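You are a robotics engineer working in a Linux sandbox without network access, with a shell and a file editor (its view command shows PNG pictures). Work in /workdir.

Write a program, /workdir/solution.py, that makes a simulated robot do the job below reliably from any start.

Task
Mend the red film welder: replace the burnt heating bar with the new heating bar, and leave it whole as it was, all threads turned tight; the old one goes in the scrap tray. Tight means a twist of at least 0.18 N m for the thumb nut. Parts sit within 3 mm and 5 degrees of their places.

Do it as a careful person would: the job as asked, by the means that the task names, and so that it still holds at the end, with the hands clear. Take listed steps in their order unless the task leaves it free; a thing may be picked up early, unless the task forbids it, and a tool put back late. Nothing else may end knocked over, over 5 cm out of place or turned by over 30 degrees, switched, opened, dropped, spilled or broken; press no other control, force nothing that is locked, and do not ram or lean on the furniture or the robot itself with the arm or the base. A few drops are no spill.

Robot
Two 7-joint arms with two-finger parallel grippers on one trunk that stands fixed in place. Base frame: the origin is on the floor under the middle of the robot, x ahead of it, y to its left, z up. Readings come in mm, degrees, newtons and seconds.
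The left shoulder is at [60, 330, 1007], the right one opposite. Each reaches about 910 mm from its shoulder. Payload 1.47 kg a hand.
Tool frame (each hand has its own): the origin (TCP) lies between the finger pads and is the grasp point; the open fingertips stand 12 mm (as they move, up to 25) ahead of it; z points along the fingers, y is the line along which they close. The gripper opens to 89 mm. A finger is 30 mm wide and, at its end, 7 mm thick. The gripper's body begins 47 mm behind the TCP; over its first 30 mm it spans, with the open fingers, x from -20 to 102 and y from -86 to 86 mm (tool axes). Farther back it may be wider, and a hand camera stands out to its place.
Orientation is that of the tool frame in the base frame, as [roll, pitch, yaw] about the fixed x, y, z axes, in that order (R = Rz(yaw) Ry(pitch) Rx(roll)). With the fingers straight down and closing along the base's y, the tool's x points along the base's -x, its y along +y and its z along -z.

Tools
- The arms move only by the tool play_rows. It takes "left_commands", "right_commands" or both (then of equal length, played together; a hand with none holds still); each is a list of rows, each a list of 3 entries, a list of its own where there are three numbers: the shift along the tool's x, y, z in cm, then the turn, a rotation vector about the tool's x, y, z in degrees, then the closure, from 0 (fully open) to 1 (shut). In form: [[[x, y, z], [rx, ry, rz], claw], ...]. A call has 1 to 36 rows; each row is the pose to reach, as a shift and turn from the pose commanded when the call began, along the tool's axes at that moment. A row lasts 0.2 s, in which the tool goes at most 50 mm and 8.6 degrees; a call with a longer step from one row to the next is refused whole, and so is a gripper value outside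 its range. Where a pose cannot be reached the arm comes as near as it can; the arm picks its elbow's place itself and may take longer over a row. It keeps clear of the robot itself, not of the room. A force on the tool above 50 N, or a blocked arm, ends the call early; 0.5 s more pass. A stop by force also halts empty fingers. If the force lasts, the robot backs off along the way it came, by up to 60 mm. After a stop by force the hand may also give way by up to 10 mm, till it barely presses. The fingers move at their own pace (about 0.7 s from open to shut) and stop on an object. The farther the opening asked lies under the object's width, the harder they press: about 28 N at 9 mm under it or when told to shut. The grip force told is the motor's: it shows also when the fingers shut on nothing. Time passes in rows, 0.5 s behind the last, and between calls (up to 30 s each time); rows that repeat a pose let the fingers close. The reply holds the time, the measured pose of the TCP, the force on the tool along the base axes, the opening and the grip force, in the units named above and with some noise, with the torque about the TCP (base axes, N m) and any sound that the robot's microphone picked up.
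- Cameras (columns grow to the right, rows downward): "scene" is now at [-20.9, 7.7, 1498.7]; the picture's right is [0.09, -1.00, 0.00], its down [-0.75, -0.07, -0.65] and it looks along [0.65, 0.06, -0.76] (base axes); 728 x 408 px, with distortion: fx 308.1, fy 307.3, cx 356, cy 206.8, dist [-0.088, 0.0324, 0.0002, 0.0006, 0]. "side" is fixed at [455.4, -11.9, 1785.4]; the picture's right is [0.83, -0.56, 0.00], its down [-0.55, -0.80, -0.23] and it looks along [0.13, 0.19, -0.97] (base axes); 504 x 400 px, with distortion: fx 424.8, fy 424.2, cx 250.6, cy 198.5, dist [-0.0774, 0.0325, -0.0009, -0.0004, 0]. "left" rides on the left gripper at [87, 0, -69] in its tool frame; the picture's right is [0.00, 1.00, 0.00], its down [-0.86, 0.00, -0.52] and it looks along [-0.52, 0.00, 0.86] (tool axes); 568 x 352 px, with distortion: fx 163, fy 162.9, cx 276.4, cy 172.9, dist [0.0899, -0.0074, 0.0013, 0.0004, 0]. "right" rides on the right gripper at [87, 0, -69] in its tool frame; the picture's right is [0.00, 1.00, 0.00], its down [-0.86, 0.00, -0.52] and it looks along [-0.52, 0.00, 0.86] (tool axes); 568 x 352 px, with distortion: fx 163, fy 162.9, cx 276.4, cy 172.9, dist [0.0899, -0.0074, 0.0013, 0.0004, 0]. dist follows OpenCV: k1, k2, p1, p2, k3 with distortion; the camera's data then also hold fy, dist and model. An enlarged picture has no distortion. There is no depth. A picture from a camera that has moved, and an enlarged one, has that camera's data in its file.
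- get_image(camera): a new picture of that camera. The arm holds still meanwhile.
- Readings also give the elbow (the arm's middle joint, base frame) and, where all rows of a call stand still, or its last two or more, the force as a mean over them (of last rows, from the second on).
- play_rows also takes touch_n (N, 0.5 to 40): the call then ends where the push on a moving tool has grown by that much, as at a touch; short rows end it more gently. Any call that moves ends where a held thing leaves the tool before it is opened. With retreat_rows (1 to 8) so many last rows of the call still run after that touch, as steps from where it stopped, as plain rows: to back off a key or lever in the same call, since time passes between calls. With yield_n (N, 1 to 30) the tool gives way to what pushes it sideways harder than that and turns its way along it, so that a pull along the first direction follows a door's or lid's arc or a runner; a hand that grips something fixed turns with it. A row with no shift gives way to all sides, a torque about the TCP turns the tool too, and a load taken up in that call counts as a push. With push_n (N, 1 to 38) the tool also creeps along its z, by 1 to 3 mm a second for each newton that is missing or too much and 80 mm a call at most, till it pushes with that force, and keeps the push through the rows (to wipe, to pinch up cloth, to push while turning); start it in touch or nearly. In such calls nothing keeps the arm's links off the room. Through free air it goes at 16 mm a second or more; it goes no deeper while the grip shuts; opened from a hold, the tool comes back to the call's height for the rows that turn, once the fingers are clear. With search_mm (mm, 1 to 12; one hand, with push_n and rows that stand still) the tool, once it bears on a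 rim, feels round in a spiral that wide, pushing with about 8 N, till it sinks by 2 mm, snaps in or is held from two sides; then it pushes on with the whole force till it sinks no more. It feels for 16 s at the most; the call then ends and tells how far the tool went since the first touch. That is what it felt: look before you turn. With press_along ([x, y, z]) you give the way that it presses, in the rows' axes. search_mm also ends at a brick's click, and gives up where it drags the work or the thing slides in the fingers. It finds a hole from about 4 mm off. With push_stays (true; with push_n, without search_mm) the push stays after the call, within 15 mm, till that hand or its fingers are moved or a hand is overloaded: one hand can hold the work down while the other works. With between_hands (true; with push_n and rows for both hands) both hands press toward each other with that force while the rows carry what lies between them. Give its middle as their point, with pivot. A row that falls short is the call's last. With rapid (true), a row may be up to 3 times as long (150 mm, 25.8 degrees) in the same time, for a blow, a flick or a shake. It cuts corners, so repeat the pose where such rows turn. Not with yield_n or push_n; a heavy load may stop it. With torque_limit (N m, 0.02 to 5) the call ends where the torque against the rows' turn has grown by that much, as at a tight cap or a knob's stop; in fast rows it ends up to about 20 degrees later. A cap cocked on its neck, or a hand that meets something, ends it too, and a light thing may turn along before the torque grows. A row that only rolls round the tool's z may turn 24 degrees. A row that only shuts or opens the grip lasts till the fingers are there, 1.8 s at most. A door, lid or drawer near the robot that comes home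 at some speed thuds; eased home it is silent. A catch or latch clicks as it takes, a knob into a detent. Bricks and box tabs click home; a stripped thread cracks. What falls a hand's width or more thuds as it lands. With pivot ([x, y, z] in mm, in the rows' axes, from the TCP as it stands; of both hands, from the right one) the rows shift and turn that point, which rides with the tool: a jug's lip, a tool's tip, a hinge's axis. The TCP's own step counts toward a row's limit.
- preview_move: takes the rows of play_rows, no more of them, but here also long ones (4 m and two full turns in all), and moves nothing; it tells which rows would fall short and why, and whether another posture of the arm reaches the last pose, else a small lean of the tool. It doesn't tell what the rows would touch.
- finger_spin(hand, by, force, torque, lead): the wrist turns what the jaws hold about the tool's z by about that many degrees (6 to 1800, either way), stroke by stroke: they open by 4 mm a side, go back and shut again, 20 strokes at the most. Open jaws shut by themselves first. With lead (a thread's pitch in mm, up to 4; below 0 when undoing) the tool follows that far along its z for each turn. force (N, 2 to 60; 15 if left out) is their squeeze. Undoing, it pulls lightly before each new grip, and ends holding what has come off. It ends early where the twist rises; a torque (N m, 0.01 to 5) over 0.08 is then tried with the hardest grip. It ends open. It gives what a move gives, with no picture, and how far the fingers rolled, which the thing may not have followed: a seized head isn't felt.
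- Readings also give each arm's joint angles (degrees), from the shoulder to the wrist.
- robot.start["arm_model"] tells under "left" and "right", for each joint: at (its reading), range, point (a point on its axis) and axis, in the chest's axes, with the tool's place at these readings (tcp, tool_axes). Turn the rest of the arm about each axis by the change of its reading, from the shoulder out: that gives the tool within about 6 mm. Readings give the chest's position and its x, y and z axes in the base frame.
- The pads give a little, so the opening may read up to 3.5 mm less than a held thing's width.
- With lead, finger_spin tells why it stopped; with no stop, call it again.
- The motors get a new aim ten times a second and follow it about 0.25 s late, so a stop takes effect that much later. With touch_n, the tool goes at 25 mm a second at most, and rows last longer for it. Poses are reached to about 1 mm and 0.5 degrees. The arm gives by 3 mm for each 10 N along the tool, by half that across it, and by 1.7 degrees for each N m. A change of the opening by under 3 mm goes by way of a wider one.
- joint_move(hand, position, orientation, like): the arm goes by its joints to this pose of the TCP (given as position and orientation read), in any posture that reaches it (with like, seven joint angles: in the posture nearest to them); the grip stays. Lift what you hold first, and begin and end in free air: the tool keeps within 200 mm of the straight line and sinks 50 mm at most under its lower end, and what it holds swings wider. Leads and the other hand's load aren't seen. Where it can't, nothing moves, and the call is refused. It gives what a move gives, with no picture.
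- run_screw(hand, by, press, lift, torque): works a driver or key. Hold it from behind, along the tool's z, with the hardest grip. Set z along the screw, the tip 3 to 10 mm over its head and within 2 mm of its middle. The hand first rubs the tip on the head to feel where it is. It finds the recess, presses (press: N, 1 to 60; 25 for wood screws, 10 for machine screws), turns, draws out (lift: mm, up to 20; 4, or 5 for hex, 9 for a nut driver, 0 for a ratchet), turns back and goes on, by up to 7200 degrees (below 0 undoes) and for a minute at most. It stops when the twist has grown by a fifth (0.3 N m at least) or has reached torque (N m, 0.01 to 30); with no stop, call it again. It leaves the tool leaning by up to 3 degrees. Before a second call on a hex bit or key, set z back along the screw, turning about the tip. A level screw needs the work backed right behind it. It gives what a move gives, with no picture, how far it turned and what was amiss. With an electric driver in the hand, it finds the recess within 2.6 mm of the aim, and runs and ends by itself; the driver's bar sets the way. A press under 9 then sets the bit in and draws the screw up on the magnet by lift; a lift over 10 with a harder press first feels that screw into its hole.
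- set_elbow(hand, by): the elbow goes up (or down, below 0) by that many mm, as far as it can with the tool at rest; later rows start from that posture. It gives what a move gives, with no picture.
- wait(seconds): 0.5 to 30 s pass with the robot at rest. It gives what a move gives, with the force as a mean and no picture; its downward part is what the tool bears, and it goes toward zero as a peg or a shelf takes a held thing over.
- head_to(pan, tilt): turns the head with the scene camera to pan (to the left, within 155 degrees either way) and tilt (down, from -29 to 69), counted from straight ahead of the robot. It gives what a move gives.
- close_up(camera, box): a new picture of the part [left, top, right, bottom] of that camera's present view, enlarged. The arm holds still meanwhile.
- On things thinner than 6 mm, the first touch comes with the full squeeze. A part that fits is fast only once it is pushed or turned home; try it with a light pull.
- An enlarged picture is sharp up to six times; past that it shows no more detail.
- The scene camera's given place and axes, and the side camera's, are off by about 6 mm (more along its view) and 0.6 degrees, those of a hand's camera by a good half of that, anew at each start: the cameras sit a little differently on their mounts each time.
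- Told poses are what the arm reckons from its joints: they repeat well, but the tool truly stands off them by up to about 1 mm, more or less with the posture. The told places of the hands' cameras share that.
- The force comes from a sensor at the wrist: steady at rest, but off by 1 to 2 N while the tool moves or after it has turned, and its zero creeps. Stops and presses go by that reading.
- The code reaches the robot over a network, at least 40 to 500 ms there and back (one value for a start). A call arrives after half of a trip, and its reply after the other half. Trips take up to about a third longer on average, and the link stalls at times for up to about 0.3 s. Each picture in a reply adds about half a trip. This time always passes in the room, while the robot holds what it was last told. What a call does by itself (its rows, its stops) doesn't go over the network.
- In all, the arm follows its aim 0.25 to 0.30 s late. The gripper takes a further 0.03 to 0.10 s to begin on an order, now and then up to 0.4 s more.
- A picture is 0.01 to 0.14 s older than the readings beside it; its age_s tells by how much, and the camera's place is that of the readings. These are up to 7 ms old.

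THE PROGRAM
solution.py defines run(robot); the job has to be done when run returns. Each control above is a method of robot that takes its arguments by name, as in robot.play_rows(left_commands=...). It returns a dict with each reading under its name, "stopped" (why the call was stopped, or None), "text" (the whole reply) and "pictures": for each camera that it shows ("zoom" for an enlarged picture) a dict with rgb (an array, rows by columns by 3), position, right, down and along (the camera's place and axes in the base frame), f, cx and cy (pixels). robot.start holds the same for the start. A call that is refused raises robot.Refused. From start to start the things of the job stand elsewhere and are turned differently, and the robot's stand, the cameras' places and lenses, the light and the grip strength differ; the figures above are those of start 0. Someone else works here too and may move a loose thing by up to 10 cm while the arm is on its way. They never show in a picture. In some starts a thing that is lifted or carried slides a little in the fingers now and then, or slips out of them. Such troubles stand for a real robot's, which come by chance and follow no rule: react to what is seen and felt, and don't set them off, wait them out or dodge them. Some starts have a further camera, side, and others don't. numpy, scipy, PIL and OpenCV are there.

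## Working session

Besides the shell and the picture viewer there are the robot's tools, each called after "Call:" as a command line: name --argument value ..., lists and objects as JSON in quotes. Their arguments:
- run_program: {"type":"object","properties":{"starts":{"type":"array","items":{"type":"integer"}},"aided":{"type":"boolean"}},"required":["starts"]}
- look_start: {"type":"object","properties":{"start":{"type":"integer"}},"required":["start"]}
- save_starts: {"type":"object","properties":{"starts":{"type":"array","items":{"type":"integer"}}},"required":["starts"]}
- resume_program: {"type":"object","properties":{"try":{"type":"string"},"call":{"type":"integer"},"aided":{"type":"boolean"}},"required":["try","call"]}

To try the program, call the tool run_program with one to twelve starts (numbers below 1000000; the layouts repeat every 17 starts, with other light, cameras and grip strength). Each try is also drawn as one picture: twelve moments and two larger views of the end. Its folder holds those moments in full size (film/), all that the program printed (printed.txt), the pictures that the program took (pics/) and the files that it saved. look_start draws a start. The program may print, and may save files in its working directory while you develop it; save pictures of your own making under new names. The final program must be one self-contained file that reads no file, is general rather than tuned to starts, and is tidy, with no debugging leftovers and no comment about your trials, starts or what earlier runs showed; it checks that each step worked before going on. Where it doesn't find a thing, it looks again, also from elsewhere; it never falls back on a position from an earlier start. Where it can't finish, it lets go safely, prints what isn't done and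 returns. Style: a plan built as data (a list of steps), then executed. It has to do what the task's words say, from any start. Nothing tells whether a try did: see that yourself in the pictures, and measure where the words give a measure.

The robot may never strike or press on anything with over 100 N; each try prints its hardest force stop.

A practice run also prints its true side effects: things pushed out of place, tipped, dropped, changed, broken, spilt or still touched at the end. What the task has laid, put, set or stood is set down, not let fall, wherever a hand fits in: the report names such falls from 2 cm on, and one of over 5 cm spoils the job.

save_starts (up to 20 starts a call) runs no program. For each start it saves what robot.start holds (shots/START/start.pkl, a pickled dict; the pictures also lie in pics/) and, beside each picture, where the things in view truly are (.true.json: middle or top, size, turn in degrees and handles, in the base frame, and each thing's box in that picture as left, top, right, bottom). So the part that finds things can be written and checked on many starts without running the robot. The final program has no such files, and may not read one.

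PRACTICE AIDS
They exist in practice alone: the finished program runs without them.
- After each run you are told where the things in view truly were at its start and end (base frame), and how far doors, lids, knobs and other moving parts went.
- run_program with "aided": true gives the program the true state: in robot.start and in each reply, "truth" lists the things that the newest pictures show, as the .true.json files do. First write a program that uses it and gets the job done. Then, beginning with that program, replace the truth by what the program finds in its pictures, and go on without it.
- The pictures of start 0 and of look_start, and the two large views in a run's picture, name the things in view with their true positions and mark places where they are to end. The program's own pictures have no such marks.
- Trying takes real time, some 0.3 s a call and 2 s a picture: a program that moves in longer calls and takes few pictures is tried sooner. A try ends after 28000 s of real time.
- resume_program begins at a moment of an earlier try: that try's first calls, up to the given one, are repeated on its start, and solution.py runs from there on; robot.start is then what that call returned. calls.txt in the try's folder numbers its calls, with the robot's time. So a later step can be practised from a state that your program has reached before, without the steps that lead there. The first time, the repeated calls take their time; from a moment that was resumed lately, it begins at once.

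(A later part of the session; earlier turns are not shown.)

```bash
cd /workdir && ls -la dev && wc -l dev/p*.py && cat build.sh mocks.sh && cat dev/mock.py
```

```text
total 224
drwxr-xr-x  2 agent agent  4096 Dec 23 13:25 .
drwxr-xr-x 11 agent agent  4096 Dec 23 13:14 ..
-rw-r--r--  1 agent agent  2670 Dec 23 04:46 base.py
-rw-r--r--  1 agent agent   569 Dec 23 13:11 ds.py
-rw-r--r--  1 agent agent  1122 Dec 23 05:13 e1.py
-rw-r--r--  1 agent agent   436 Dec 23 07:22 ed.py
-rw-r--r--  1 agent agent    98 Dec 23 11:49 h_drops.py
-rw-r--r--  1 agent agent  1445 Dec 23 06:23 lib.py
-rw-r--r--  1 agent agent  7622 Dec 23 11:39 mock.py
-rw-r--r--  1 agent agent   640 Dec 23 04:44 mont.py
-rw-r--r--  1 agent agent   791 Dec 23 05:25 old_p3.py
-rw-r--r--  1 agent agent  4942 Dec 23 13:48 p0_head.py
-rw-r--r--  1 agent agent 14292 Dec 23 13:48 p1_hand.py
-rw-r--r--  1 agent agent 27058 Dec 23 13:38 p2_vision.py
-rw-r--r--  1 agent agent 12545 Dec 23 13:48 p3_parts.py
-rw-r--r--  1 agent agent 20185 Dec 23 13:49 p4_bench.py
-rw-r--r--  1 agent agent 37611 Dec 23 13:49 p5_job.py
-rw-r--r--  1 agent agent 11343 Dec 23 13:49 p9_debug.py
-rw-r--r--  1 agent agent  1192 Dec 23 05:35 t_bar.py
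-rw-r--r--  1 agent agent  2058 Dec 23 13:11 t_cls.py
-rw-r--r--  1 agent agent  1822 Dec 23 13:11 t_cls2.py
-rw-r--r--  1 agent agent  2464 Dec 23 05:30 t_geo.py
-rw-r--r--  1 agent agent  2232 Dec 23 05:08 t_nut.py
-rw-r--r--  1 agent agent  2084 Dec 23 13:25 t_score.py
-rw-r--r--  1 agent agent  1475 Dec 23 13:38 t_space.py
-rw-r--r--  1 agent agent  1525 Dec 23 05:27 t_survey.py
-rw-r--r--  1 agent agent   643 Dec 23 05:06 util.py
   159 dev/p0_head.py
   274 dev/p1_hand.py
   539 dev/p2_vision.py
   242 dev/p3_parts.py
   345 dev/p4_bench.py
   759 dev/p5_job.py
   176 dev/p9_debug.py
  2494 total
#!/bin/sh
cd /workdir && cat dev/p0_head.py dev/p1_hand.py dev/p2_vision.py dev/p3_parts.py dev/p4_bench.py dev/p5_job.py "$@" > solution.py && python3 -m py_compile solution.py && wc -l solution.py
#!/bin/bash
cd /workdir; rm -f /tmp/map_*.png; A=();B=();i=0; for x in "$@"; do if ((i++%2)); then A+=($x); else B+=($x); fi; done
timeout 560 python3 -m dev.mock "${A[@]}" > /tmp/m1.txt 2>&1 & timeout 560 python3 -m dev.mock "${B[@]}" > /tmp/m2.txt 2>&1; wait
cat /tmp/m1.txt /tmp/m2.txt | cut -c1-150 | uniq | grep -v "^Not done" | sed ':a;N;$!ba;s/mended.\n/mended./g' | head -70
python3 -c "
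from dev.util import *
sheet([np.array(Image.open(f)) for f in sorted(glob.glob('/tmp/map_*.png'))],3)"
"""Logic test without physics or pictures. usage: mock.py layout[:seed] ..."""
from dev.lib import *
load('p0_head','p1_hand','p2_vision','p3_parts','p4_bench','p5_job')
BOARDS={2:([690,135],-92),3:([690,90],-89),4:([770,-75],-89),11:([697,140],-89),16:([695,30],-90)}
TRAYS={2:([590,400],-92),9:([706,-370],-133),11:([625,190],-89)}
SET=[]
class World:
    def __init__(s,n,seed):
        T=truth_of(n);L=lambda k:level(T[k]['centre'],T[k]['yaw'])
        s.board=L('welder repair board') if 'welder repair board' in T else level(*BOARDS[n])
        s.tray=L('scrap tray') if 'scrap tray' in T else level(*TRAYS[n])
        s.welder=L('bar cover');nb=L('new heating bar')
        if seed:
            r=np.random.default_rng(seed);G=level(s.board.position+r.uniform(-1,1,3)*[30,90,0],s.board.yaw+r.uniform(-8,8));B=s.board
            s.tray,s.welder,nb,s.board=[f.within(B).on(G) for f in (s.tray,s.welder,nb,B)]
        s.rails=level(nb.position-88*unit(nb.yaw+90),nb.yaw+90)
        b=Bench();s.parts={p.name:Fit(s.welder.place(p.seat),s.welder.axes) for p in b.parts};s.size={p.name:p.size for p in b.parts}
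        s.parts[b.new_bar.name]=level(nb.position,nb.yaw,758);s.thread={b.inner_nut.name:0.0,b.outer_nut.name:0.0}
        SET.append((b.new_bar.name,s.parts[b.new_bar.name]));s.start=pickle.load(open(f'shots/{n}/start.pkl','rb'));s.t=0;s.Refused=Exception
        s.pose={h:np.array([*s.start[h+'_position'],-180*d,0,0.]) for h,d in (('left',1),('right',-1))};s.gap={'left':88.8,'right':88.8};s.held={}
        s.eye={h:Fit(np.array(s.start['pictures'][h]['position']),View(s.start['pictures'][h]).axes).within(frame_of(s.pose[h])) for h in s.pose}
    def reply(s,stopped=None):
        r={'stopped':stopped,'t':round(s.t,1),'text':'','head pan, tilt':[0,45]}
        for h,d in (('left',1),('right',-1)):
            p=s.pose[h];r.update({h+'_position':p[:3].round(2).tolist(),h+'_orientation':Rotation.from_matrix(axes_of(p)).as_euler('xyz',degrees=True).round(2).tolist(),h+'_contact_force':[0,0,0],h+'_ft_torque':[0,0,0.35*(h in s.held and s.thread.get(s.held[h][0],1)<0)],h+'_finger_gap':s.gap[h],h+'_grip_force':0,
              h+'_joint angles':[0]*6+[d*(p[3]-bearing(p[:3]-[60,330*d,0]))]})
        return r
    def pic(s,c):
        p=dict(s.start['pictures'][c]);s.t+=0.4
        if c in s.pose: e=s.eye[c].on(frame_of(s.pose[c]));p.update(position=e.position,right=e.axes[:,0],down=e.axes[:,1],along=e.axes[:,2])
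        return p
    def get_image(s,camera): return {**s.reply(),'pictures':{camera:s.pic(camera)}}
    def close_up(s,camera,box): return {'pictures':{'zoom':s.pic(camera)}}
    def wait(s,seconds): return s.reply()
    def floor(s,name,f):
        w=s.welder.local(f.position)
        if abs(w[1])<5 and abs(w[0])<110: return 806 if 'nut' in name else 792 if 'cover' in name else 784
        if TRAY.on(s.tray).distance(f.position*FLAT+UP*750)<0: return 744
        if RAILS[0].on(s.rails).distance(s.rails.place([0,-55,745])*0+f.position*FLAT+UP*745)<100 and abs(s.rails.local(f.position)[1])<45 and 'nut' not in name: return 750
        return 740
    def play_rows(s,left_commands=None,right_commands=None,rapid=False,touch_n=None,torque_limit=None,**k):
        h='left' if left_commands else 'right';rows=left_commands or right_commands;F=frame_of(s.pose[h]);s.t+=0.9;assert len(rows)<=36
        for shift,turn,c in rows:
            f=F.moved(np.r_[np.array(shift)*10,turn]);old=s.pose[h];new=pose_from(f.position,f.axes,old[3]);s.t+=0.2
            d=f.within(frame_of(old));rv=Rotation.from_matrix(d.axes).as_rotvec(degrees=True)
            assert np.linalg.norm(d.position)<=(150 if rapid else 50) and np.linalg.norm(rv)<=(25.8 if rapid else 24 if np.linalg.norm(rv[:2])<0.1 else 8.6),(d.position,rv)
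            if h in s.held:
                name,hold=s.held[h];g=hold.on(f)
                if name in s.thread:
                    a=s.thread[name]+new[3]-old[3]
                    if a<-1 and torque_limit: s.thread[name]=-1;return s.reply('the torque grew')
                    s.thread[name]=a
                    if a>2150 and new[3]>old[3]: del s.thread[name];s.pose[h]=new;continue
                    s.parts[name]=level(s.parts[name].position,g.yaw,814+np.clip(a,0,2160)/360);new[2]=min(new[2],old[2]+0.1);s.pose[h]=new
                    s.held[h]=name,s.parts[name].within(frame_of(new))
                else:
                    if touch_n and g.position[2]-s.size[name][2]<s.floor(name,g)-0.3 and new[2]<old[2]:
                        if s.floor(name,g)==806: s.thread[name]=2140.
                        return s.reply('changed by as much as was asked')
                    s.parts[name]=g
            s.pose[h]=new;want=89*(1-c)
            if abs(want-s.gap[h])>1 and not(h in s.held and want<s.gap[h]): s.t+=0.4
            if h in s.held and want>s.gap[h]: n=s.held.pop(h)[0];SET.append((n,s.parts[n]))
            if h not in s.held:
                s.gap[h]=want
                near=[(np.linalg.norm(p.place([np.clip(p.local(f.place([0,0,20]))[0],-60,60)*('nut' not in n),0,-4])-f.place([0,0,20])),n) for n,p in s.parts.items()]
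                if want<5 and min(near)[0]<12: n=min(near)[1];s.held[h]=n,s.parts[n].within(f);s.gap[h]=s.size[n][1]-1
        return s.reply()
def good(f): return Fit(f.position.copy(),f.axes,0.9,1.0)
def find_welder(*a): return good(W.welder)
def find_tray(*a): return good(W.tray)
def find_board(*a): return good(W.board)
def find_rails(*a): return good(W.rails)
def search_part(v,part,*a): return [good(W.parts[part.name])]
def fit_outline(v,o,f,*a): return good(f)
def search_pose(views,wire,pos,axes,*a):
    p=Bench().parts;c=[W.parts[q.name] for q in p if len(q.wire.points)==len(wire.points) and abs(q.wire.radius-wire.radius)<1]
    return good(min(c,key=lambda f:np.linalg.norm(f.position-pos.mean(axis=0))))
def mfind(self,view,guess,within):
    c=[Fit(W.welder.place([x,0,811]),np.eye(3)) for x in (-95,95)] if isinstance(self,Stud) else [h.on(W.parts[p.name]) for p in Bench().parts if p.mark is self for h in p.holes]
    f=min(c,key=lambda f:np.linalg.norm(f.position-guess.position));return good(f) if np.linalg.norm(f.position-guess.position)<within+3 else guess
Mark.find=mfind;Stud.find=mfind
load('p9_debug')
def packed(v): return None
for a in sys.argv[1:]:
    n,_,seed=a.partition(':');W=World(int(n),int(seed or 0));TEXT.clear();LOG.clear();t0=time.time();print('=====',a,end=' ')
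    try: _run(Spy(W))
    except Exception: print(traceback.format_exc()[-1200:])
    open(f'/tmp/mock{n}.txt','w').write('\n'.join(TEXT))
    S=[l.split('-> [')[1].split(',')[:4] for l in TEXT if '< plan_strokes' in l]
    print('   t=%.0f cpu %.0f'%(W.t,time.time()-t0),'relays',sum('RELAY' in l for l in TEXT),'cal',sum('> calibrate' in l for l in TEXT),[(x[0][0],int(x[1]),round(float(x[3][:-1].split(']')[0])-float(x[2]))) for x in S[-2:]])
    im=np.full((330,560,3),255,np.uint8);P=lambda p:np.round(np.stack([280-p[...,1]*0.4,390-p[...,0]*0.4],-1)).astype(np.int32)
    def dr(box,col): cv2.polylines(im,[cv2.convexHull(P(box.corners()))],True,col,1)
    dr(BOARD.on(W.board),(150,100,0));dr(TRAY.on(W.tray),(200,200,0))
    for b in (WELDER_BASE,WELDER_ARM): dr(b.on(W.welder),(255,0,0))
    for b in RAILS: dr(b.on(W.rails),(100,50,0))
    for y in (330,-330): cv2.circle(im,tuple(map(int,P(np.array([60,y])))),int(715*0.4),(0,160,0),1)
    for name,f in SET: dr(block(*W.size[name][:2],-1,0).on(f),(0,0,255) if 'cover' in name or 'nut' in name else (0,0,0) if 'burnt' in name else (255,0,255))
    SET.clear();cv2.putText(im,a,(5,20),0,0.6,(0,0,0));cv2.imwrite(f'/tmp/map_{a}.png',im[...,::-1])
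```

```bash
cd /workdir && cat dev/p0_head.py dev/p1_hand.py
```

```text
"""Mend the film welder: take off nuts and cover, swap the heating bar, put everything back.

Units are mm, degrees and newtons, in the robot's base frame. A tool pose is the array
[x, y, z, heading, lean, roll]: at lean = roll = 0 the fingers point straight down and the hand's
camera stands out toward the heading. Lean turns the tool about the line along which it closes.
"""
import contextlib
import itertools
import math
from dataclasses import dataclass, replace

import cv2
import numpy as np
from scipy import ndimage, optimize, sparse
from scipy.sparse import csgraph
from scipy.spatial.transform import Rotation

UP = np.array([0.0, 0.0, 1.0])
FLAT = np.array([1.0, 1.0, 0.0])


class Trouble(Exception):
    """A step did not work out."""


class NoView(Trouble):
    """A hand cannot bring its camera to where it would see a thing."""


# ---------------------------------------------------------------- geometry

def unit(angle):
    return np.array([math.cos(math.radians(angle)), math.sin(math.radians(angle)), 0.0])


def bearing(vector):
    return math.degrees(math.atan2(vector[1], vector[0]))


def wrap(angle, period=360.0):
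    return (angle + period / 2) % period - period / 2


def flat_distance(a, b):
    return math.hypot(a[0] - b[0], a[1] - b[1])


def yaw_matrix(angle):
    return np.column_stack([unit(angle), unit(angle + 90), UP])


def axes_of(poses):
    """The tool's axes (as columns) at one pose or at many."""
    angles = np.asarray(poses)[..., 3:6]
    return Rotation.from_euler('ZYX', angles * [1, -1, 1] + [0, 0, 180], degrees=True).as_matrix()


def pose_from(position, axes, near_heading):
    """The pose for a position and axes, or the poses for many."""
    heading, lean, roll = Rotation.from_matrix(axes).as_euler('ZYX', degrees=True).T
    angles = np.stack([near_heading + wrap(heading - near_heading), -lean, wrap(roll - 180)], axis=-1)
    return np.concatenate([position, angles], axis=-1)


def pose_with(point_in_tool, place, heading, lean=0.0, roll=0.0):
    """The pose of this orientation that brings a point of the tool to a place."""
    pose = np.array([0.0, 0.0, 0.0, heading, lean, roll])
    pose[:3] = place - axes_of(pose) @ point_in_tool
    return pose


def raised(pose, by):
    return pose + np.array([0, 0, by, 0, 0, 0])


def at_height(pose, z):
    return raised(pose, z - pose[2])


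def backed(poses, by):
    """Drawn back along the tool."""
    return np.concatenate([poses[..., :3] - by * axes_of(poses)[..., 2], poses[..., 3:]], axis=-1)


def between(start, end, step, turn):
    """Poses on the line from start (left out) to end, at most step mm and turn degrees apart."""
    change = end - start
    count = max(1, math.ceil(max(np.linalg.norm(change[:3]) / step, np.linalg.norm(change[3:]) / turn) - 1e-6))
    return [start + change * k / count for k in range(1, count + 1)]


@dataclass
class Fit:
    """Where a thing is, and how well the picture agreed (support) on how much of it (seen)."""
    position: np.ndarray
    axes: np.ndarray
    support: float = 0.0
    seen: float = 0.0

    @property
    def yaw(self):
        return bearing(self.axes[:, 0])

    @property
    def tilt(self):
        return math.degrees(math.acos(np.clip(self.axes[2, 2], -1, 1)))

    def place(self, points):
        return self.position + np.asarray(points, float) @ self.axes.T

    def local(self, points):
        return (points - self.position) @ self.axes

    def moved(self, by):
        """Shifted along (mm) and turned about (degrees) its own axes."""
        return Fit(self.place(by[:3]), self.axes @ Rotation.from_rotvec(by[3:], degrees=True).as_matrix())

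    def on(self, frame):
        return Fit(frame.place(self.position), frame.axes @ self.axes)

    def within(self, frame):
        return Fit(frame.local(self.position), frame.axes.T @ self.axes)


ORIGIN = Fit(np.zeros(3), np.eye(3))


def level(place, yaw, z=0.0):
    return Fit(np.array([place[0], place[1], z], float), yaw_matrix(yaw))


def frame_of(pose):
    return Fit(pose[:3], axes_of(pose))


@dataclass
class Box:
    centre: np.ndarray
    axes: np.ndarray
    half: np.ndarray

    def on(self, frame):
        """This box, which is given in a frame, in the base frame."""
        return Box(frame.place(self.centre), frame.axes @ self.axes, self.half)

    @property
    def top(self):
        return self.centre[2] + np.abs(self.axes[2]) @ self.half

    def corners(self, scale=1.0):
        return self.centre + (np.array(list(itertools.product((-scale, scale), repeat=3))) * self.half) @ self.axes.T

    def distance(self, points):
        outside = np.abs((points - self.centre) @ self.axes) - self.half
        return np.linalg.norm(np.maximum(outside, 0), axis=-1) + np.minimum(outside.max(axis=-1), 0)


def block(length, width, bottom, top, x=0.0, y=0.0):
    return Box(np.array([x, y, (bottom + top) / 2]), np.eye(3), np.array([length, width, top - bottom]) / 2)


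# ---------------------------------------------------------------- the arms

FULL_GAP = 89.0
TIP = 25.0
FINGER_HALF_WIDTH = 15.0
NO_LOAD = np.zeros((0, 4))
ROWS_PER_CALL = 36
WRIST_TURN = 140.0
FAR = 60.0


def closure(gap):
    return float(np.clip(1 - gap / FULL_GAP, 0, 1))


class Hand:
    """One arm: its readings, its reach, its bulk and its moves."""

    def __init__(self, robot, name):
        self.robot, self.name = robot, name
        self.side = 1 if name == 'left' else -1
        self._measure_links(robot.start)
        turned = self.side * robot.start[name + '_joint angles'][6]
        self.pose = np.array([0, 0, 0, turned + self.azimuth(robot.start[name + '_position']), 0, 0])
        self.mounts, self.offset = [], np.zeros(3)
        self.read(robot.start)
        self.aim = self.pose.copy()
        self.opening = self.gap
        self.rest = np.array([300.0, 480.0 * self.side, 1060.0, -90.0 * self.side, 0.0, 0.0])
        self.held, self.hold = None, None
        self.lens = robot.get_image(camera=name)['pictures'][name]
        self.learn_mount(View(self.lens))
        self.camera_fix, self.calibrated = np.zeros(6), False

    def _measure_links(self, start):
        model = start['arm_model'][self.name]
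        points, tool_z = np.array(model['point']), np.array(model['tool_axes'][2])
        self.shoulder = np.array(start['chest position']) + points[1] @ np.array(start['chest axes'])
        self.upper_arm = np.linalg.norm(points[3] - points[1])
        self.forearm = np.linalg.norm(points[5] - points[3])
        wrist = points[5] - np.array(model['tcp'])
        self.wrist_back = -wrist @ tool_z
        self.wrist_aside = np.linalg.norm(wrist + self.wrist_back * tool_z)

    def azimuth(self, places):
        out = np.asarray(places)[..., :2] - self.shoulder[:2]
        return np.degrees(np.arctan2(out[..., 1], out[..., 0]))

    def read(self, reply):
        name = self.name
        axes = Rotation.from_euler('xyz', reply[name + '_orientation'], degrees=True).as_matrix()
        self.told = Fit(np.array(reply[name + '_position']), axes)
        self.pose = pose_from(self.told.position + self.offset, axes, self.pose[3])
        self.gap, self.reply = reply[name + '_finger_gap'], reply

    @property
    def frame(self):
        return frame_of(self.pose)

    @property
    def twist(self):
        """The torque on the tool about the upright, counterclockwise."""
        return self.reply[self.name + '_ft_torque'][2]

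    @property
    def load(self):
        return self.held.balls(self.hold) if self.held else NO_LOAD

    def poses_for(self, holds, fits):
        """The poses that bring a thing, which lies at a hold in the tool's frame, to a fit; for many of either."""
        axes = np.array([fit.axes for fit in fits]) @ np.array([hold.axes.T for hold in holds])
        positions = np.array([fit.position for fit in fits]) - (axes @ np.array([hold.position for hold in holds])[..., None])[..., 0]
        return pose_from(positions, axes, self.azimuth(positions))

    # The hand's camera.

    def learn_mount(self, view):
        """The told places of tool and camera differ by the camera's place on the hand and by a small steady offset."""
        self.mounts.append((self.told.axes, view.told_position - self.told.position, self.told.axes.T @ view.told_axes))
        tools, aparts, turns = zip(*self.mounts)
        rows = np.vstack([np.hstack([tool, np.eye(3)]) for tool in tools] + [0.2 * np.eye(6)[3:]])
        best = np.linalg.lstsq(rows, np.append(aparts, np.zeros(3)), rcond=None)[0]
        self.aim[:3] += best[3:] - self.offset
        self.eye, self.offset = Fit(best[:3], Rotation.from_matrix(turns).mean().as_matrix()), best[3:]

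    def view_from(self, frame):
        """The geometry of a picture taken with the tool in this frame."""
        eye = self.eye.on(frame)
        return View({**self.lens, 'position': eye.position, **dict(zip(('right', 'down', 'along'), eye.axes.T))})

    def mask(self, view, frame, gap, load=True):
        for piece in hand_hulls(gap):
            view.hide(frame.place(piece))
        if load and self.held:
            view.hide(self.held.box.on(self.hold.on(frame)).corners(1.08))
        return view

    def look(self, points=None, at_load=False):
        """A picture; with points, a close-up of them. The arm creeps after a move, so its pose is taken anew."""
        if points is None:
            picture = self.robot.get_image(camera=self.name)['pictures'][self.name]
        else:
            box = self.view_from(self.frame).box_round(points)
            picture = self.robot.close_up(camera=self.name, box=box)['pictures']['zoom']
        view = View(picture, self.camera_fix)
        self.learn_mount(view)
        frame = ORIGIN.within(self.eye).on(Fit(view.told_position, view.told_axes))
        self.pose = pose_from(frame.position, frame.axes, self.pose[3])
        return self.mask(view, frame, self.gap, not at_load)

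    def sees(self, poses, points, gap):
        """At which of the poses the camera has all the points in view, past the fingers and their load."""
        view = self.mask(self.view_from(ORIGIN), ORIGIN, gap)
        view.free = cv2.erode(view.free, np.ones((9, 9)))
        pixels = view.project(np.einsum('nmi,nij->nmj', points - poses[:, None, :3], axes_of(poses)))
        inside = np.all(np.abs(pixels - view.middle) < view.middle * [0.75, 0.85], axis=-1)
        return np.all(inside & view.shows(pixels), axis=1)

    # What the arm can reach and what room it takes.

    def wrists(self, poses):
        along = axes_of(poses)[:, :, 2]
        flange = poses[:, :3] - self.wrist_back * along
        inward = self.shoulder - flange
        inward -= along * np.sum(inward * along, axis=1, keepdims=True)
        return flange + self.wrist_aside * inward / np.linalg.norm(inward, axis=1, keepdims=True)

    def spare_reach(self, poses):
        """How many mm are left to the stretched arm; below 0 where a pose is out of range."""
        poses = np.atleast_2d(poses)
        spare = self.upper_arm + self.forearm - np.linalg.norm(self.wrists(poses) - self.shoulder, axis=1)
        out = np.linalg.norm(poses[:, :2] - self.shoulder[:2], axis=1)
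        cramped = (np.abs(poses[:, 3] - self.azimuth(poses)) > WRIST_TURN) | (out < 240) | (poses[:, 0] < 200)
        return np.where(cramped, -100.0, spare)

    @staticmethod
    def finger_balls(gap):
        y = gap / 2
        return np.array([(x, s * (y + out), z, radius) for s in (-1, 1) for x, out, z, radius in (
            (-10, 4, TIP - 5, 5), (0, 4, TIP - 5, 5), (10, 4, TIP - 5, 5), (-8, 8, 4, 9), (8, 8, 4, 9),
            (0, 14, -18, 17), (0, 28, -45, 18))])

    BODY_BALLS = np.array([(0, -32, -72, 30), (0, 32, -72, 30), (0, 0, -72, 28), (0, -22, -110, 42),
                           (0, 22, -110, 42), (0, 0, -160, 48), (0, 0, -205, 52), (0, 0, -250, 56),
                           (87, 0, -72, 24), (65, 0, -112, 18)], float)

    @staticmethod
    def corners(poses, gap):
        """The points (pose, point, xyz) of fingertips, body and camera that may be the first to meet a floor."""
        tips = [(x, gap / 2 + 7, TIP) for x in (-FINGER_HALF_WIDTH, FINGER_HALF_WIDTH)]
        local = [(x, side * y, z) for side in (-1, 1) for x, y, z in tips + [(-30, 70, -45), (112, 25, -55)]]
        return poses[:, None, :3] + np.einsum('nij,mj->nmi', axes_of(poses), local)

    def balls(self, poses, gap, load):
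        """Centres (pose, ball, xyz) and radii of balls that stand for hand, load, wrist and forearm."""
        local = np.vstack([self.finger_balls(gap), self.BODY_BALLS, load])
        centres = poses[:, None, :3] + np.einsum('nij,mj->nmi', axes_of(poses), local[:, :3])
        wrists = self.wrists(poses)
        inward = self.shoulder - wrists
        span = np.linalg.norm(inward, axis=1, keepdims=True)
        cosine = np.clip((self.forearm ** 2 + span ** 2 - self.upper_arm ** 2) / (2 * self.forearm * span), -1, 1)
        to_elbow = cosine * inward / span + 0.7 * np.sqrt(1 - cosine ** 2) * UP
        arm = wrists[:, None] + np.array([0, 80, 160])[:, None] * to_elbow[:, None]
        return np.concatenate([centres, arm], axis=1), np.append(local[:, 3], [55, 58, 68])

    def clearance(self, poses, boxes, gap=None, load=None):
        poses = np.atleast_2d(poses)
        centres, radii = self.balls(poses, self.gap if gap is None else gap, self.load if load is None else load)
        room = np.full(len(poses), FAR)
        for box in boxes:
            low = (centres[..., 2] - radii).min(axis=0, initial=np.inf) < box.top + FAR
            if low.any():
                room = np.minimum(room, (box.distance(centres[:, low]) - radii[low]).min(axis=1))
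        return room

    # Moves.

    def rows(self, poses, gaps):
        start = axes_of(self.aim)
        turns = Rotation.from_matrix(start.T @ axes_of(poses)).as_rotvec(degrees=True)
        shifts = (np.array(poses)[:, :3] - self.aim[:3]) @ start / 10
        return [[shift.tolist(), turn.tolist(), closure(gap)] for shift, turn, gap in zip(shifts, turns, gaps)]

    def took(self, reply, poses, gaps):
        """Take in the reply to some rows, and keep track of the pose that is now commanded."""
        path = np.array([self.aim] + list(poses))
        turned = self.side * reply[self.name + '_joint angles'][6] + self.azimuth(reply[self.name + '_position'])
        self.pose[3] = np.clip(turned, path[:, 3].min(), path[:, 3].max()) if reply['stopped'] else path[-1, 3]
        self.read(reply)
        self.opening = gaps[-1]
        error = np.abs(self.pose - path[-1])
        self.aim = self.pose.copy() if reply['stopped'] or error.max() > 4 else path[-1].copy()
        return reply['stopped']

    def play(self, poses, gaps=None, **options):
        """Run through the poses, one a row. Returns why the move was stopped, if it was."""
        gaps = [self.opening] * len(poses) if gaps is None else gaps
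        for first in range(0, len(poses), ROWS_PER_CALL):
            part = poses[first:first + ROWS_PER_CALL], gaps[first:first + ROWS_PER_CALL]
            reply = self.robot.play_rows(**{self.name + '_commands': self.rows(*part)}, **options)
            if self.took(reply, *part):
                return reply['stopped']
        return None

    def move(self, *waypoints, gap=None, step=45.0, turn=8.3, rest=0, **options):
        poses, last = [], self.aim
        for waypoint in waypoints:
            poses += between(last, waypoint, step, turn)
            last = waypoint
        poses += [last] * rest
        return self.play(poses, [self.opening if gap is None else gap] * len(poses), **options)

    def set_gap(self, gap, rest=1):
        return self.move(self.aim, gap=gap, rest=rest)

    def glide(self, *waypoints, **options):
        """A move through free air. Where it ends tells more closely which pose is commanded."""
        stopped = self.move(*waypoints, rest=1, **options)
        self.aim = (self.aim + self.pose) / 2
        return stopped

    def settle(self, target, within=0.5):
        """In free air: aim anew until place and heading are those of the target."""
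        for _ in range(3):
            if max(flat_distance(self.pose, target), abs(self.pose[3] - target[3])) > within:
                self.glide(target)

    def press(self, poses, **options):
        """Run through the poses while pressing down lightly."""
        self.play(poses, push_n=4.0, press_along=(-UP @ axes_of(self.aim)).tolist(), **options)
        self.aim = self.pose.copy()

    def route(self, goal, boxes, height, gap):
        """Waypoints to the goal: straight, or else at the travel height and round whatever stands up that high."""
        def free(start, end):
            poses = np.array([start] + between(start, end, 12, 6))
            spare, clear = self.spare_reach(poses), self.clearance(poses, boxes, gap)
            return spare.min() >= min(4, spare[0] - 1, spare[-1] - 1) and clear.min() >= min(22, clear[0] - 2, clear[-1] - 2)

        if free(self.aim, goal):
            return [goal]
        first, last = (at_height(pose, max(pose[2], height)) for pose in (self.aim, goal))
        way, rest = [first], [last] if free(first, last) else self.detour(first, last, boxes, gap)
        while rest:
            farthest = next((k for k in range(len(rest) - 1, 0, -1) if free(way[-1], rest[k])), 0)
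            way, rest = way + [rest[farthest]], rest[farthest + 1:]
        way = [self.aim] + way + [goal]
        return [end for start, end in zip(way, way[1:]) if np.abs(end - start).max() > 0.01]

    def detour(self, first, last, boxes, gap):
        """The cheapest chain of poses through a lattice that is laid beside the straight line."""
        line, count = np.array([first] + between(first, last, 20, 10)), 22
        aside = np.moveaxis(np.mgrid[-count:count + 1, -count:count + 1], 0, -1) * 22.0
        lattice = line[:, None, None] + np.pad(aside, ((0, 0), (0, 0), (0, 4)))
        poses, cells = lattice.reshape(-1, 6), np.arange(lattice[..., 0].size).reshape(lattice.shape[:3])
        start, end = cells[0, count, count], cells[-1, count, count]
        spare, room = self.spare_reach(poses), np.zeros(len(poses))
        usable = spare >= min(4, spare[start], spare[end])
        room[usable] = self.clearance(poses[usable], [box for box in boxes if box.top > first[2] - 150], gap)
        usable &= room >= min(12, room[start], room[end])
        padded = np.pad(cells, 1, mode='edge')
        nearby = np.lib.stride_tricks.sliding_window_view(padded, (3, 3, 3)).reshape(-1, 27)
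        froms, tos = np.nonzero(usable[:, None] & usable[nearby])
        froms, tos = np.unique(np.column_stack([froms, nearby[froms, tos]]), axis=0).T
        costs = (np.linalg.norm(poses[tos] - poses[froms], axis=1) + 1) * (1 + np.maximum(0, 45 - room[tos]) / 6)
        graph = sparse.csr_matrix((costs, (froms, tos)), shape=(len(poses), len(poses)))
        came_from, chain = csgraph.dijkstra(graph, indices=start, return_predecessors=True)[1], [end]
        while came_from[chain[0]] != start:
            if came_from[chain[0]] < 0:
                raise Trouble(f'the {self.name} hand has no free way')
            chain.insert(0, came_from[chain[0]])
        return list(poses[chain])
```

```bash
cd /workdir && cat dev/p3_parts.py
```

```text
# ---------------------------------------------------------------- the things

BOARD_TOP, TABLE_TOP = 740.0, 730.0
BED_TOP, SLEEVE_TOP, STUD_TOP = 784.0, 799.7, 811.0
TRAY_FLOOR, TRAY_RIM, RAIL_TOP = 744.0, 765.0, 750.0
HOLE_X, PITCH, THREAD_TRAVEL = 95.0, 1.0, 6.0
COLLAR_RADIUS, COLLAR_HEIGHT = 6.9, 4.0

# Shapes in frames that lie on the floor; the welder's is midway between its studs, with x away from the hinge.
TABLE = block(4000, 4000, 0, TABLE_TOP)
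SLAB = block(884, 344, 0, BOARD_TOP)
BOARD = block(880, 340, BOARD_TOP - 1, BOARD_TOP)
TRAY = block(260, 85, BOARD_TOP, TRAY_RIM)
TRAY_SHELL = ([block(260, 85, BOARD_TOP, TRAY_FLOOR)] + [block(260, 3, BOARD_TOP, TRAY_RIM, y=y) for y in (-41, 41)]
              + [block(3, 85, BOARD_TOP, TRAY_RIM, x=x) for x in (-128.5, 128.5)])
RAILS = [block(230, 10, BOARD_TOP, RAIL_TOP, y=y) for y in (-55, 55)]
WELDER_BASE = block(298, 74, 747, BED_TOP, x=-30)
WELDER_STACK = block(224, 28, BED_TOP, 798)
STACK_WITH_NUTS = block(224, 28, BED_TOP, 814)
STUDS = [block(6, 6, BED_TOP, STUD_TOP, x=x) for x in (-HOLE_X, HOLE_X)]
WELDER_HINGE = block(32, 44, 780, 831, x=-162)
ARM_FRAME = Fit(np.array([-162.0, 0.0, 825.0]), Rotation.from_euler('y', -112, degrees=True).as_matrix())
WELDER_ARM = block(270, 34, -10, 12, x=130).on(ARM_FRAME)
ARM_PAD = block(160, 20, -22, -10, x=162).on(ARM_FRAME)
ARM_HANDLE = block(70, 30, 12, 24, x=228).on(ARM_FRAME)
UNDER_ARM = block(130, 40, TABLE_TOP, BED_TOP, x=-215)

NUT_MARK = Mark(polyline([14 * unit(30 * k)[:2] for k in range(13)], 1.8) + ring(3.3, 24, 1.3), 14.0, (0, 10, 20))
BAR_MARK = Mark(ring(3.8, 24) + polyline([(-18, 9), (12, 9), (12, -9), (-18, -9)], 2.0), 7.0)
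COVER_MARK = Mark(ring(3.8, 24) + polyline([(-18, 13), (17, 13), (17, -13), (-18, -13)], 2.5), 8.0)
BED_END = (polyline([(-22, 15), (15, 15)], 3.0) + polyline([(15, 15), (15, -15)], 1.2)
           + polyline([(15, -15), (-22, -15)], 3.0)).on(level((0, 0), 0, BED_TOP - STUD_TOP))
STUD_IN_BED = Stud(BED_END, 3.0, thread=STUD_TOP - SLEEVE_TOP)
STUD_IN_BAR = replace(STUD_IN_BED, covers=(block(214, 18, BED_TOP - STUD_TOP, 792 - STUD_TOP, x=-HOLE_X),))
STUD_IN_COVER = replace(STUD_IN_BED, outline=COVER_MARK.outline.on(level((0, 0), 0, 800 - STUD_TOP)), firm=False)


@dataclass(eq=False)
class Part:
    """A loose part. It lies on the 'welder' or the 'bench', in a 'hand' or is 'lost'.

    Its frame lies in the face that is up. That is its underside if it is inverted: a nut then shows its collar,
    and a bar lacks the colour that its top has at paint_at from the middle. It is askew unless it lies flat.
    """
    name: str
    size: tuple
    mark: Mark
    contrast: tuple
    seat: np.ndarray
    paint_at: float = None
    lies: str = 'welder'
    fit: Fit = None
    inverted: bool = False
    askew: bool = False

    @property
    def is_nut(self):
        return self.mark is NUT_MARK

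    @property
    def is_plain(self):
        """Whether its marks show level and at a known height."""
        return not self.askew and not (self.is_nut and self.inverted)

    @property
    def holes(self):
        return [level((0, 0), 0)] if self.is_nut else [level((HOLE_X, 0), 0), level((-HOLE_X, 0), 180)]

    @property
    def turns(self):
        """The turns about its upright that make no difference."""
        return [yaw_matrix(turn) for turn in range(0, 360 if self.is_nut else 1, 30)]

    @property
    def outline(self):
        if self.is_nut:
            return self.mark.outline
        return sum((self.mark.outline.on(hole) for hole in self.holes), rectangle(*self.size[:2], 6.0))

    @property
    def wire(self):
        length, width, height = self.size
        underside = level((0, 0), 0, -height)
        if self.is_nut:
            corners, hole = [length / 2 * unit(angle)[:2] for angle in range(0, 360, 30)], ring(3.1, 14)
            return prism(corners, height - COLLAR_HEIGHT, hole, (hole + ring(COLLAR_RADIUS, 16)).on(underside))
        first, second = (ring(3.55, 14).on(hole) for hole in self.holes)
        corners = np.array([(1, 1), (-1, 1), (-1, -1), (1, -1)]) * [length / 2, width / 2]
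        return prism(corners, height, first + second, (first + second).on(underside))

    @property
    def box(self):
        return block(*self.size[:2], -self.size[2], 0)

    @property
    def bottom(self):
        return self.fit.place(self.wire.points)[:, 2].min()

    def rims(self, fit, more):
        return np.vstack([self.mark.rim(hole.on(fit).position, more) for hole in self.holes])

    def balls(self, fit):
        length, width, height = self.size
        centres = [(x, 0, -height / 2) for x in np.linspace(-1, 1, 1 if self.is_nut else 13) * (length - width) / 2]
        return np.column_stack([fit.place(centres), np.full(len(centres), width / 2 + 1)])

    def hold(self, turn, along, lean, depth=None):
        """Where the part lies in the tool's frame when the fingertips reach so deep; as a rule nearly to its underside."""
        depth = depth or self.size[2] - (1.8 if self.is_nut else 0.8)
        to_corner = (FINGER_HALF_WIDTH - 0.3 * abs(lean)) * math.sin(math.radians(abs(lean)))
        pose = pose_with([-0.3 * lean, 0, TIP], along * unit(turn) + UP * (to_corner - depth), turn, lean)
        return ORIGIN.within(frame_of(pose))

    def holds(self, fit):
        """The ways to hold the part when it lies at the fit, as (cost, hold). The hand may roll where there is room below."""
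        leans = (0, -10, 10, -20, 20, 30) + (-30,) * (fit.tilt > 20)
        if self.is_nut:
            return [(2 * abs(along) + 1.5 * abs(lean), self.hold(15, along, lean))
                    for lean in leans for along in ((0, -7, 7) if abs(lean) < 20 else (0,))]
        hollow = fit.tilt > 5 or BOARD_TOP + 6 < fit.position[2] - self.size[2] < BED_TOP - 6
        rolls = (0, -6, 6, -12, 12, -18, 18) if hollow else (0,)
        return [(0.5 * abs(along) + 60 * (abs(along) > 40) + 1.5 * abs(lean) + 2.5 * abs(roll),
                 self.rolled(self.hold(turn, along, lean), roll))
                for turn, along, lean, roll in itertools.product((0, 180), (0, -20, 20, -40, 40, -70, 70), leans, rolls)]

    def flipped(self, fit):
        """The frame in the opposite face."""
        return fit.moved([0, 0, -self.size[2], 180, 0, 0])

    def rolled(self, fit, roll):
        """The fit turned about the middle line of the part's underside."""
        return fit.moved([0, 0, -self.size[2], roll, 0, 0]).moved([0, 0, self.size[2], 0, 0, 0])


def fallen_poses(part, near, floors, count):
    """Many ways in which a part may have come to rest about a place: flat, on its side or leaning."""
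    random = np.random.default_rng(0)

    def either(*choices):
        return np.choose(random.integers(len(choices), size=count), [random.uniform(*choice, count) for choice in choices])

    if part.is_nut:
        shifts, order = (16, 16), 'ZXZ'
        turns = [either((0, 360)), either((0, 0), (90, 90), (180, 180), (0, 180), (0, 180)), either((0, 30))]
    else:
        shifts, order = (40, 20), 'ZYX'
        turns = [random.normal(0, 3, count), either((0, 0), (-22, 22)), either((0, 0), (0, 0), (0, 0), (90, 90), (-50, 50))]
    axes = yaw_matrix(near.yaw) @ Rotation.from_euler(order, np.column_stack(turns), degrees=True).as_matrix()
    positions = near.place(part.box.centre) + (random.uniform(-1, 1, (count, 3)) * [*shifts, 0]) @ yaw_matrix(near.yaw).T
    positions -= axes @ part.box.centre
    positions[:, 2] = random.choice(floors, count) - (axes[:, 2] @ part.wire.points.T).min(axis=1)
    return positions, axes


def find_fallen(views, part, near, solids, floors):
    """The frame in the true top face of a part that lies anyhow among some solids, or None."""
    wire, shades = part.wire, [(brassiness if part.is_nut else greyness)(view.rgb).astype(np.float32) for view in views]
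    spots = ring(8, 8).points if part.is_nut else np.array([(x, y, 0) for x in (-101, 101) for y in (-4, 0, 4)])
    spots, cores = spots + part.box.centre, part.balls(ORIGIN)[::3, :3]

    def placed(points, positions, axes):
        return positions[:, None] + points @ np.swapaxes(axes, 1, 2)

    def likely(positions, axes):
        room = np.min([box.distance(placed(cores, positions, axes)).min(axis=1) for box in solids], axis=0)
        return (room > -1) * (0.3 + 0.7 * shade_at(views, shades, placed(spots, positions, axes)))

    positions, axes = fallen_poses(part, near, floors, 30000)
    best = np.argsort(-likely(positions, axes), kind='stable')[:6000]
    fits = search_poses(views, wire, positions[best], axes[best], likely)
    if part.is_nut:
        fits += [fit.moved([0, 0, COLLAR_HEIGHT - part.size[2], 180, 0, 0]) for fit in fits[:3]]
    fits = [polish(views, wire, fit) for fit in fits]
    fits = [fit for fit in fits if fit.support > (0.72 if part.is_nut else 0.5) and fit.seen > 0.4
            and likely(fit.position[None], fit.axes[None])[0] > 0.75]
    if not fits:
        return None
    fit = best_of(fits)
    if part.is_nut:
        return fit
    fit = part.flipped(fit) if fit.tilt > 90 else fit
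    if part.paint_at is None:
        return fit
    painted = fit.place([[(side * part.paint_at, y, 0) for side in (-1, 1) for y in (-2, 2)]])
    return part.flipped(fit) if shade_at(views, shades, painted)[0] > 0.55 else fit


def find_block(view, shade, box, near, within, step=4, margin=20.0):
    """A first guess at a block's frame, from its colour."""
    chart = Map(view, FLAT * near + UP * box.centre[2], within + box.half[0] + margin, max(4.0, box.half[0] / 60))
    fit = match_patch(chart, shade(chart.rgb), 2 * box.half[:2], range(0, 180, step), margin, within)
    return level(fit.position, fit.yaw)


def find_welder(view, near, within, yaw=None):
    """The arm tells the ends apart; where the heading is known it counts for little."""
    base, shade = find_block(view, redness, WELDER_BASE, near, within), redness(view.rgb)
    yaws = (base.yaw, base.yaw + 180) if yaw is None else (yaw + wrap(base.yaw - yaw, 180),)
    starts = [level(base.position - WELDER_BASE.centre[0] * unit(turn), turn) for turn in yaws]
    starts += [] if yaw is None else [level(near, yaw)]
    shape = [(WELDER_BASE, 1), (WELDER_STACK, 0), (WELDER_ARM, 1 if yaw is None else 0.1), (ARM_PAD, 0), (ARM_HANDLE, 0)]
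    return max((fit_shape(view, shade, shape, start) for start in starts), key=lambda fit: fit.support * fit.seen)


def find_tray(view, near, within):
    return fit_shape(view, yellowness(view.rgb), [(TRAY, 1)], find_block(view, yellowness, TRAY, near, within))


def find_board(view, near):
    return fit_shape(view, warmth(view.rgb), [(BOARD, 1)], find_block(view, warmth, BOARD, near, 330, 3, 35.0))


def find_rails(view, bar):
    chart = Map(view, FLAT * bar.position + UP * (RAIL_TOP - 3), 230.0, 2.0)
    light = chart.tones[..., 1]
    groove = ramp(cv2.morphologyEx(light, cv2.MORPH_BLACKHAT, np.ones((13, 13))), 0.05, 0.25)
    rails = match_patch(chart, groove, (150, 10), bar.yaw + 90 + np.arange(-20, 21, 2), 10, 120, pair=110)
    return Fit(FLAT * rails.position, rails.axes, rails.support)


def search_part(view, part, near, within, top):
    """Likely places of a part that lies flat with its top at this height, the best first."""
    centre = FLAT * near + UP * top
    chart = Map(view, centre, within + part.outline.radius, max(1.5, within / 180, 0.8 / view.scale_at(centre)))
    if not chart.valid.any():
        return []
    shade = ramp(chart.standing_out(part.contrast, 70), 0.06, 0.2)
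    spots = ramp(np.abs(chart.standing_out((0, 1, 0), 15)), 0.04, 0.25)
    angles = np.arange(0, 1 if part.is_nut else 180, 2)
    places = [match_patch(chart, shade, part.size[:2], angles, 10, within)]
    if not part.is_nut:
        places.append(match_patch(chart, spots, (5, 5), angles, 3, within, pair=2 * HOLE_X).moved([0, 0, 0, 0, 0, 90]))
    places += match_outline(chart, part.outline, angles[::2], within, 1.2, 0.08, 4, 12)
    fits = [fit_outline([view], part.outline, place, np.array([5, 5, 1, 0, 0, 3]), (4.0, 2.0, 1.0)) for place in places]
    for fit in fits:
        face = chart.mean(shade, part.box.on(fit).distance(chart.points) < 1.5)
        aparts = [np.linalg.norm(chart.points - hole.on(fit).position, axis=-1) for hole in part.holes]
        holes = np.mean([chart.mean(spots, apart < 3) - chart.mean(spots, np.abs(apart - 6.5) < 1.5) for apart in aparts])
        fit.support = (fit.support + 0.5 * face + 0.7 * ramp(holes, 0, 0.6)) / 2.2 * min(fit.seen + 0.3, 1)
    return sorted(fits, key=lambda fit: -fit.support)
```

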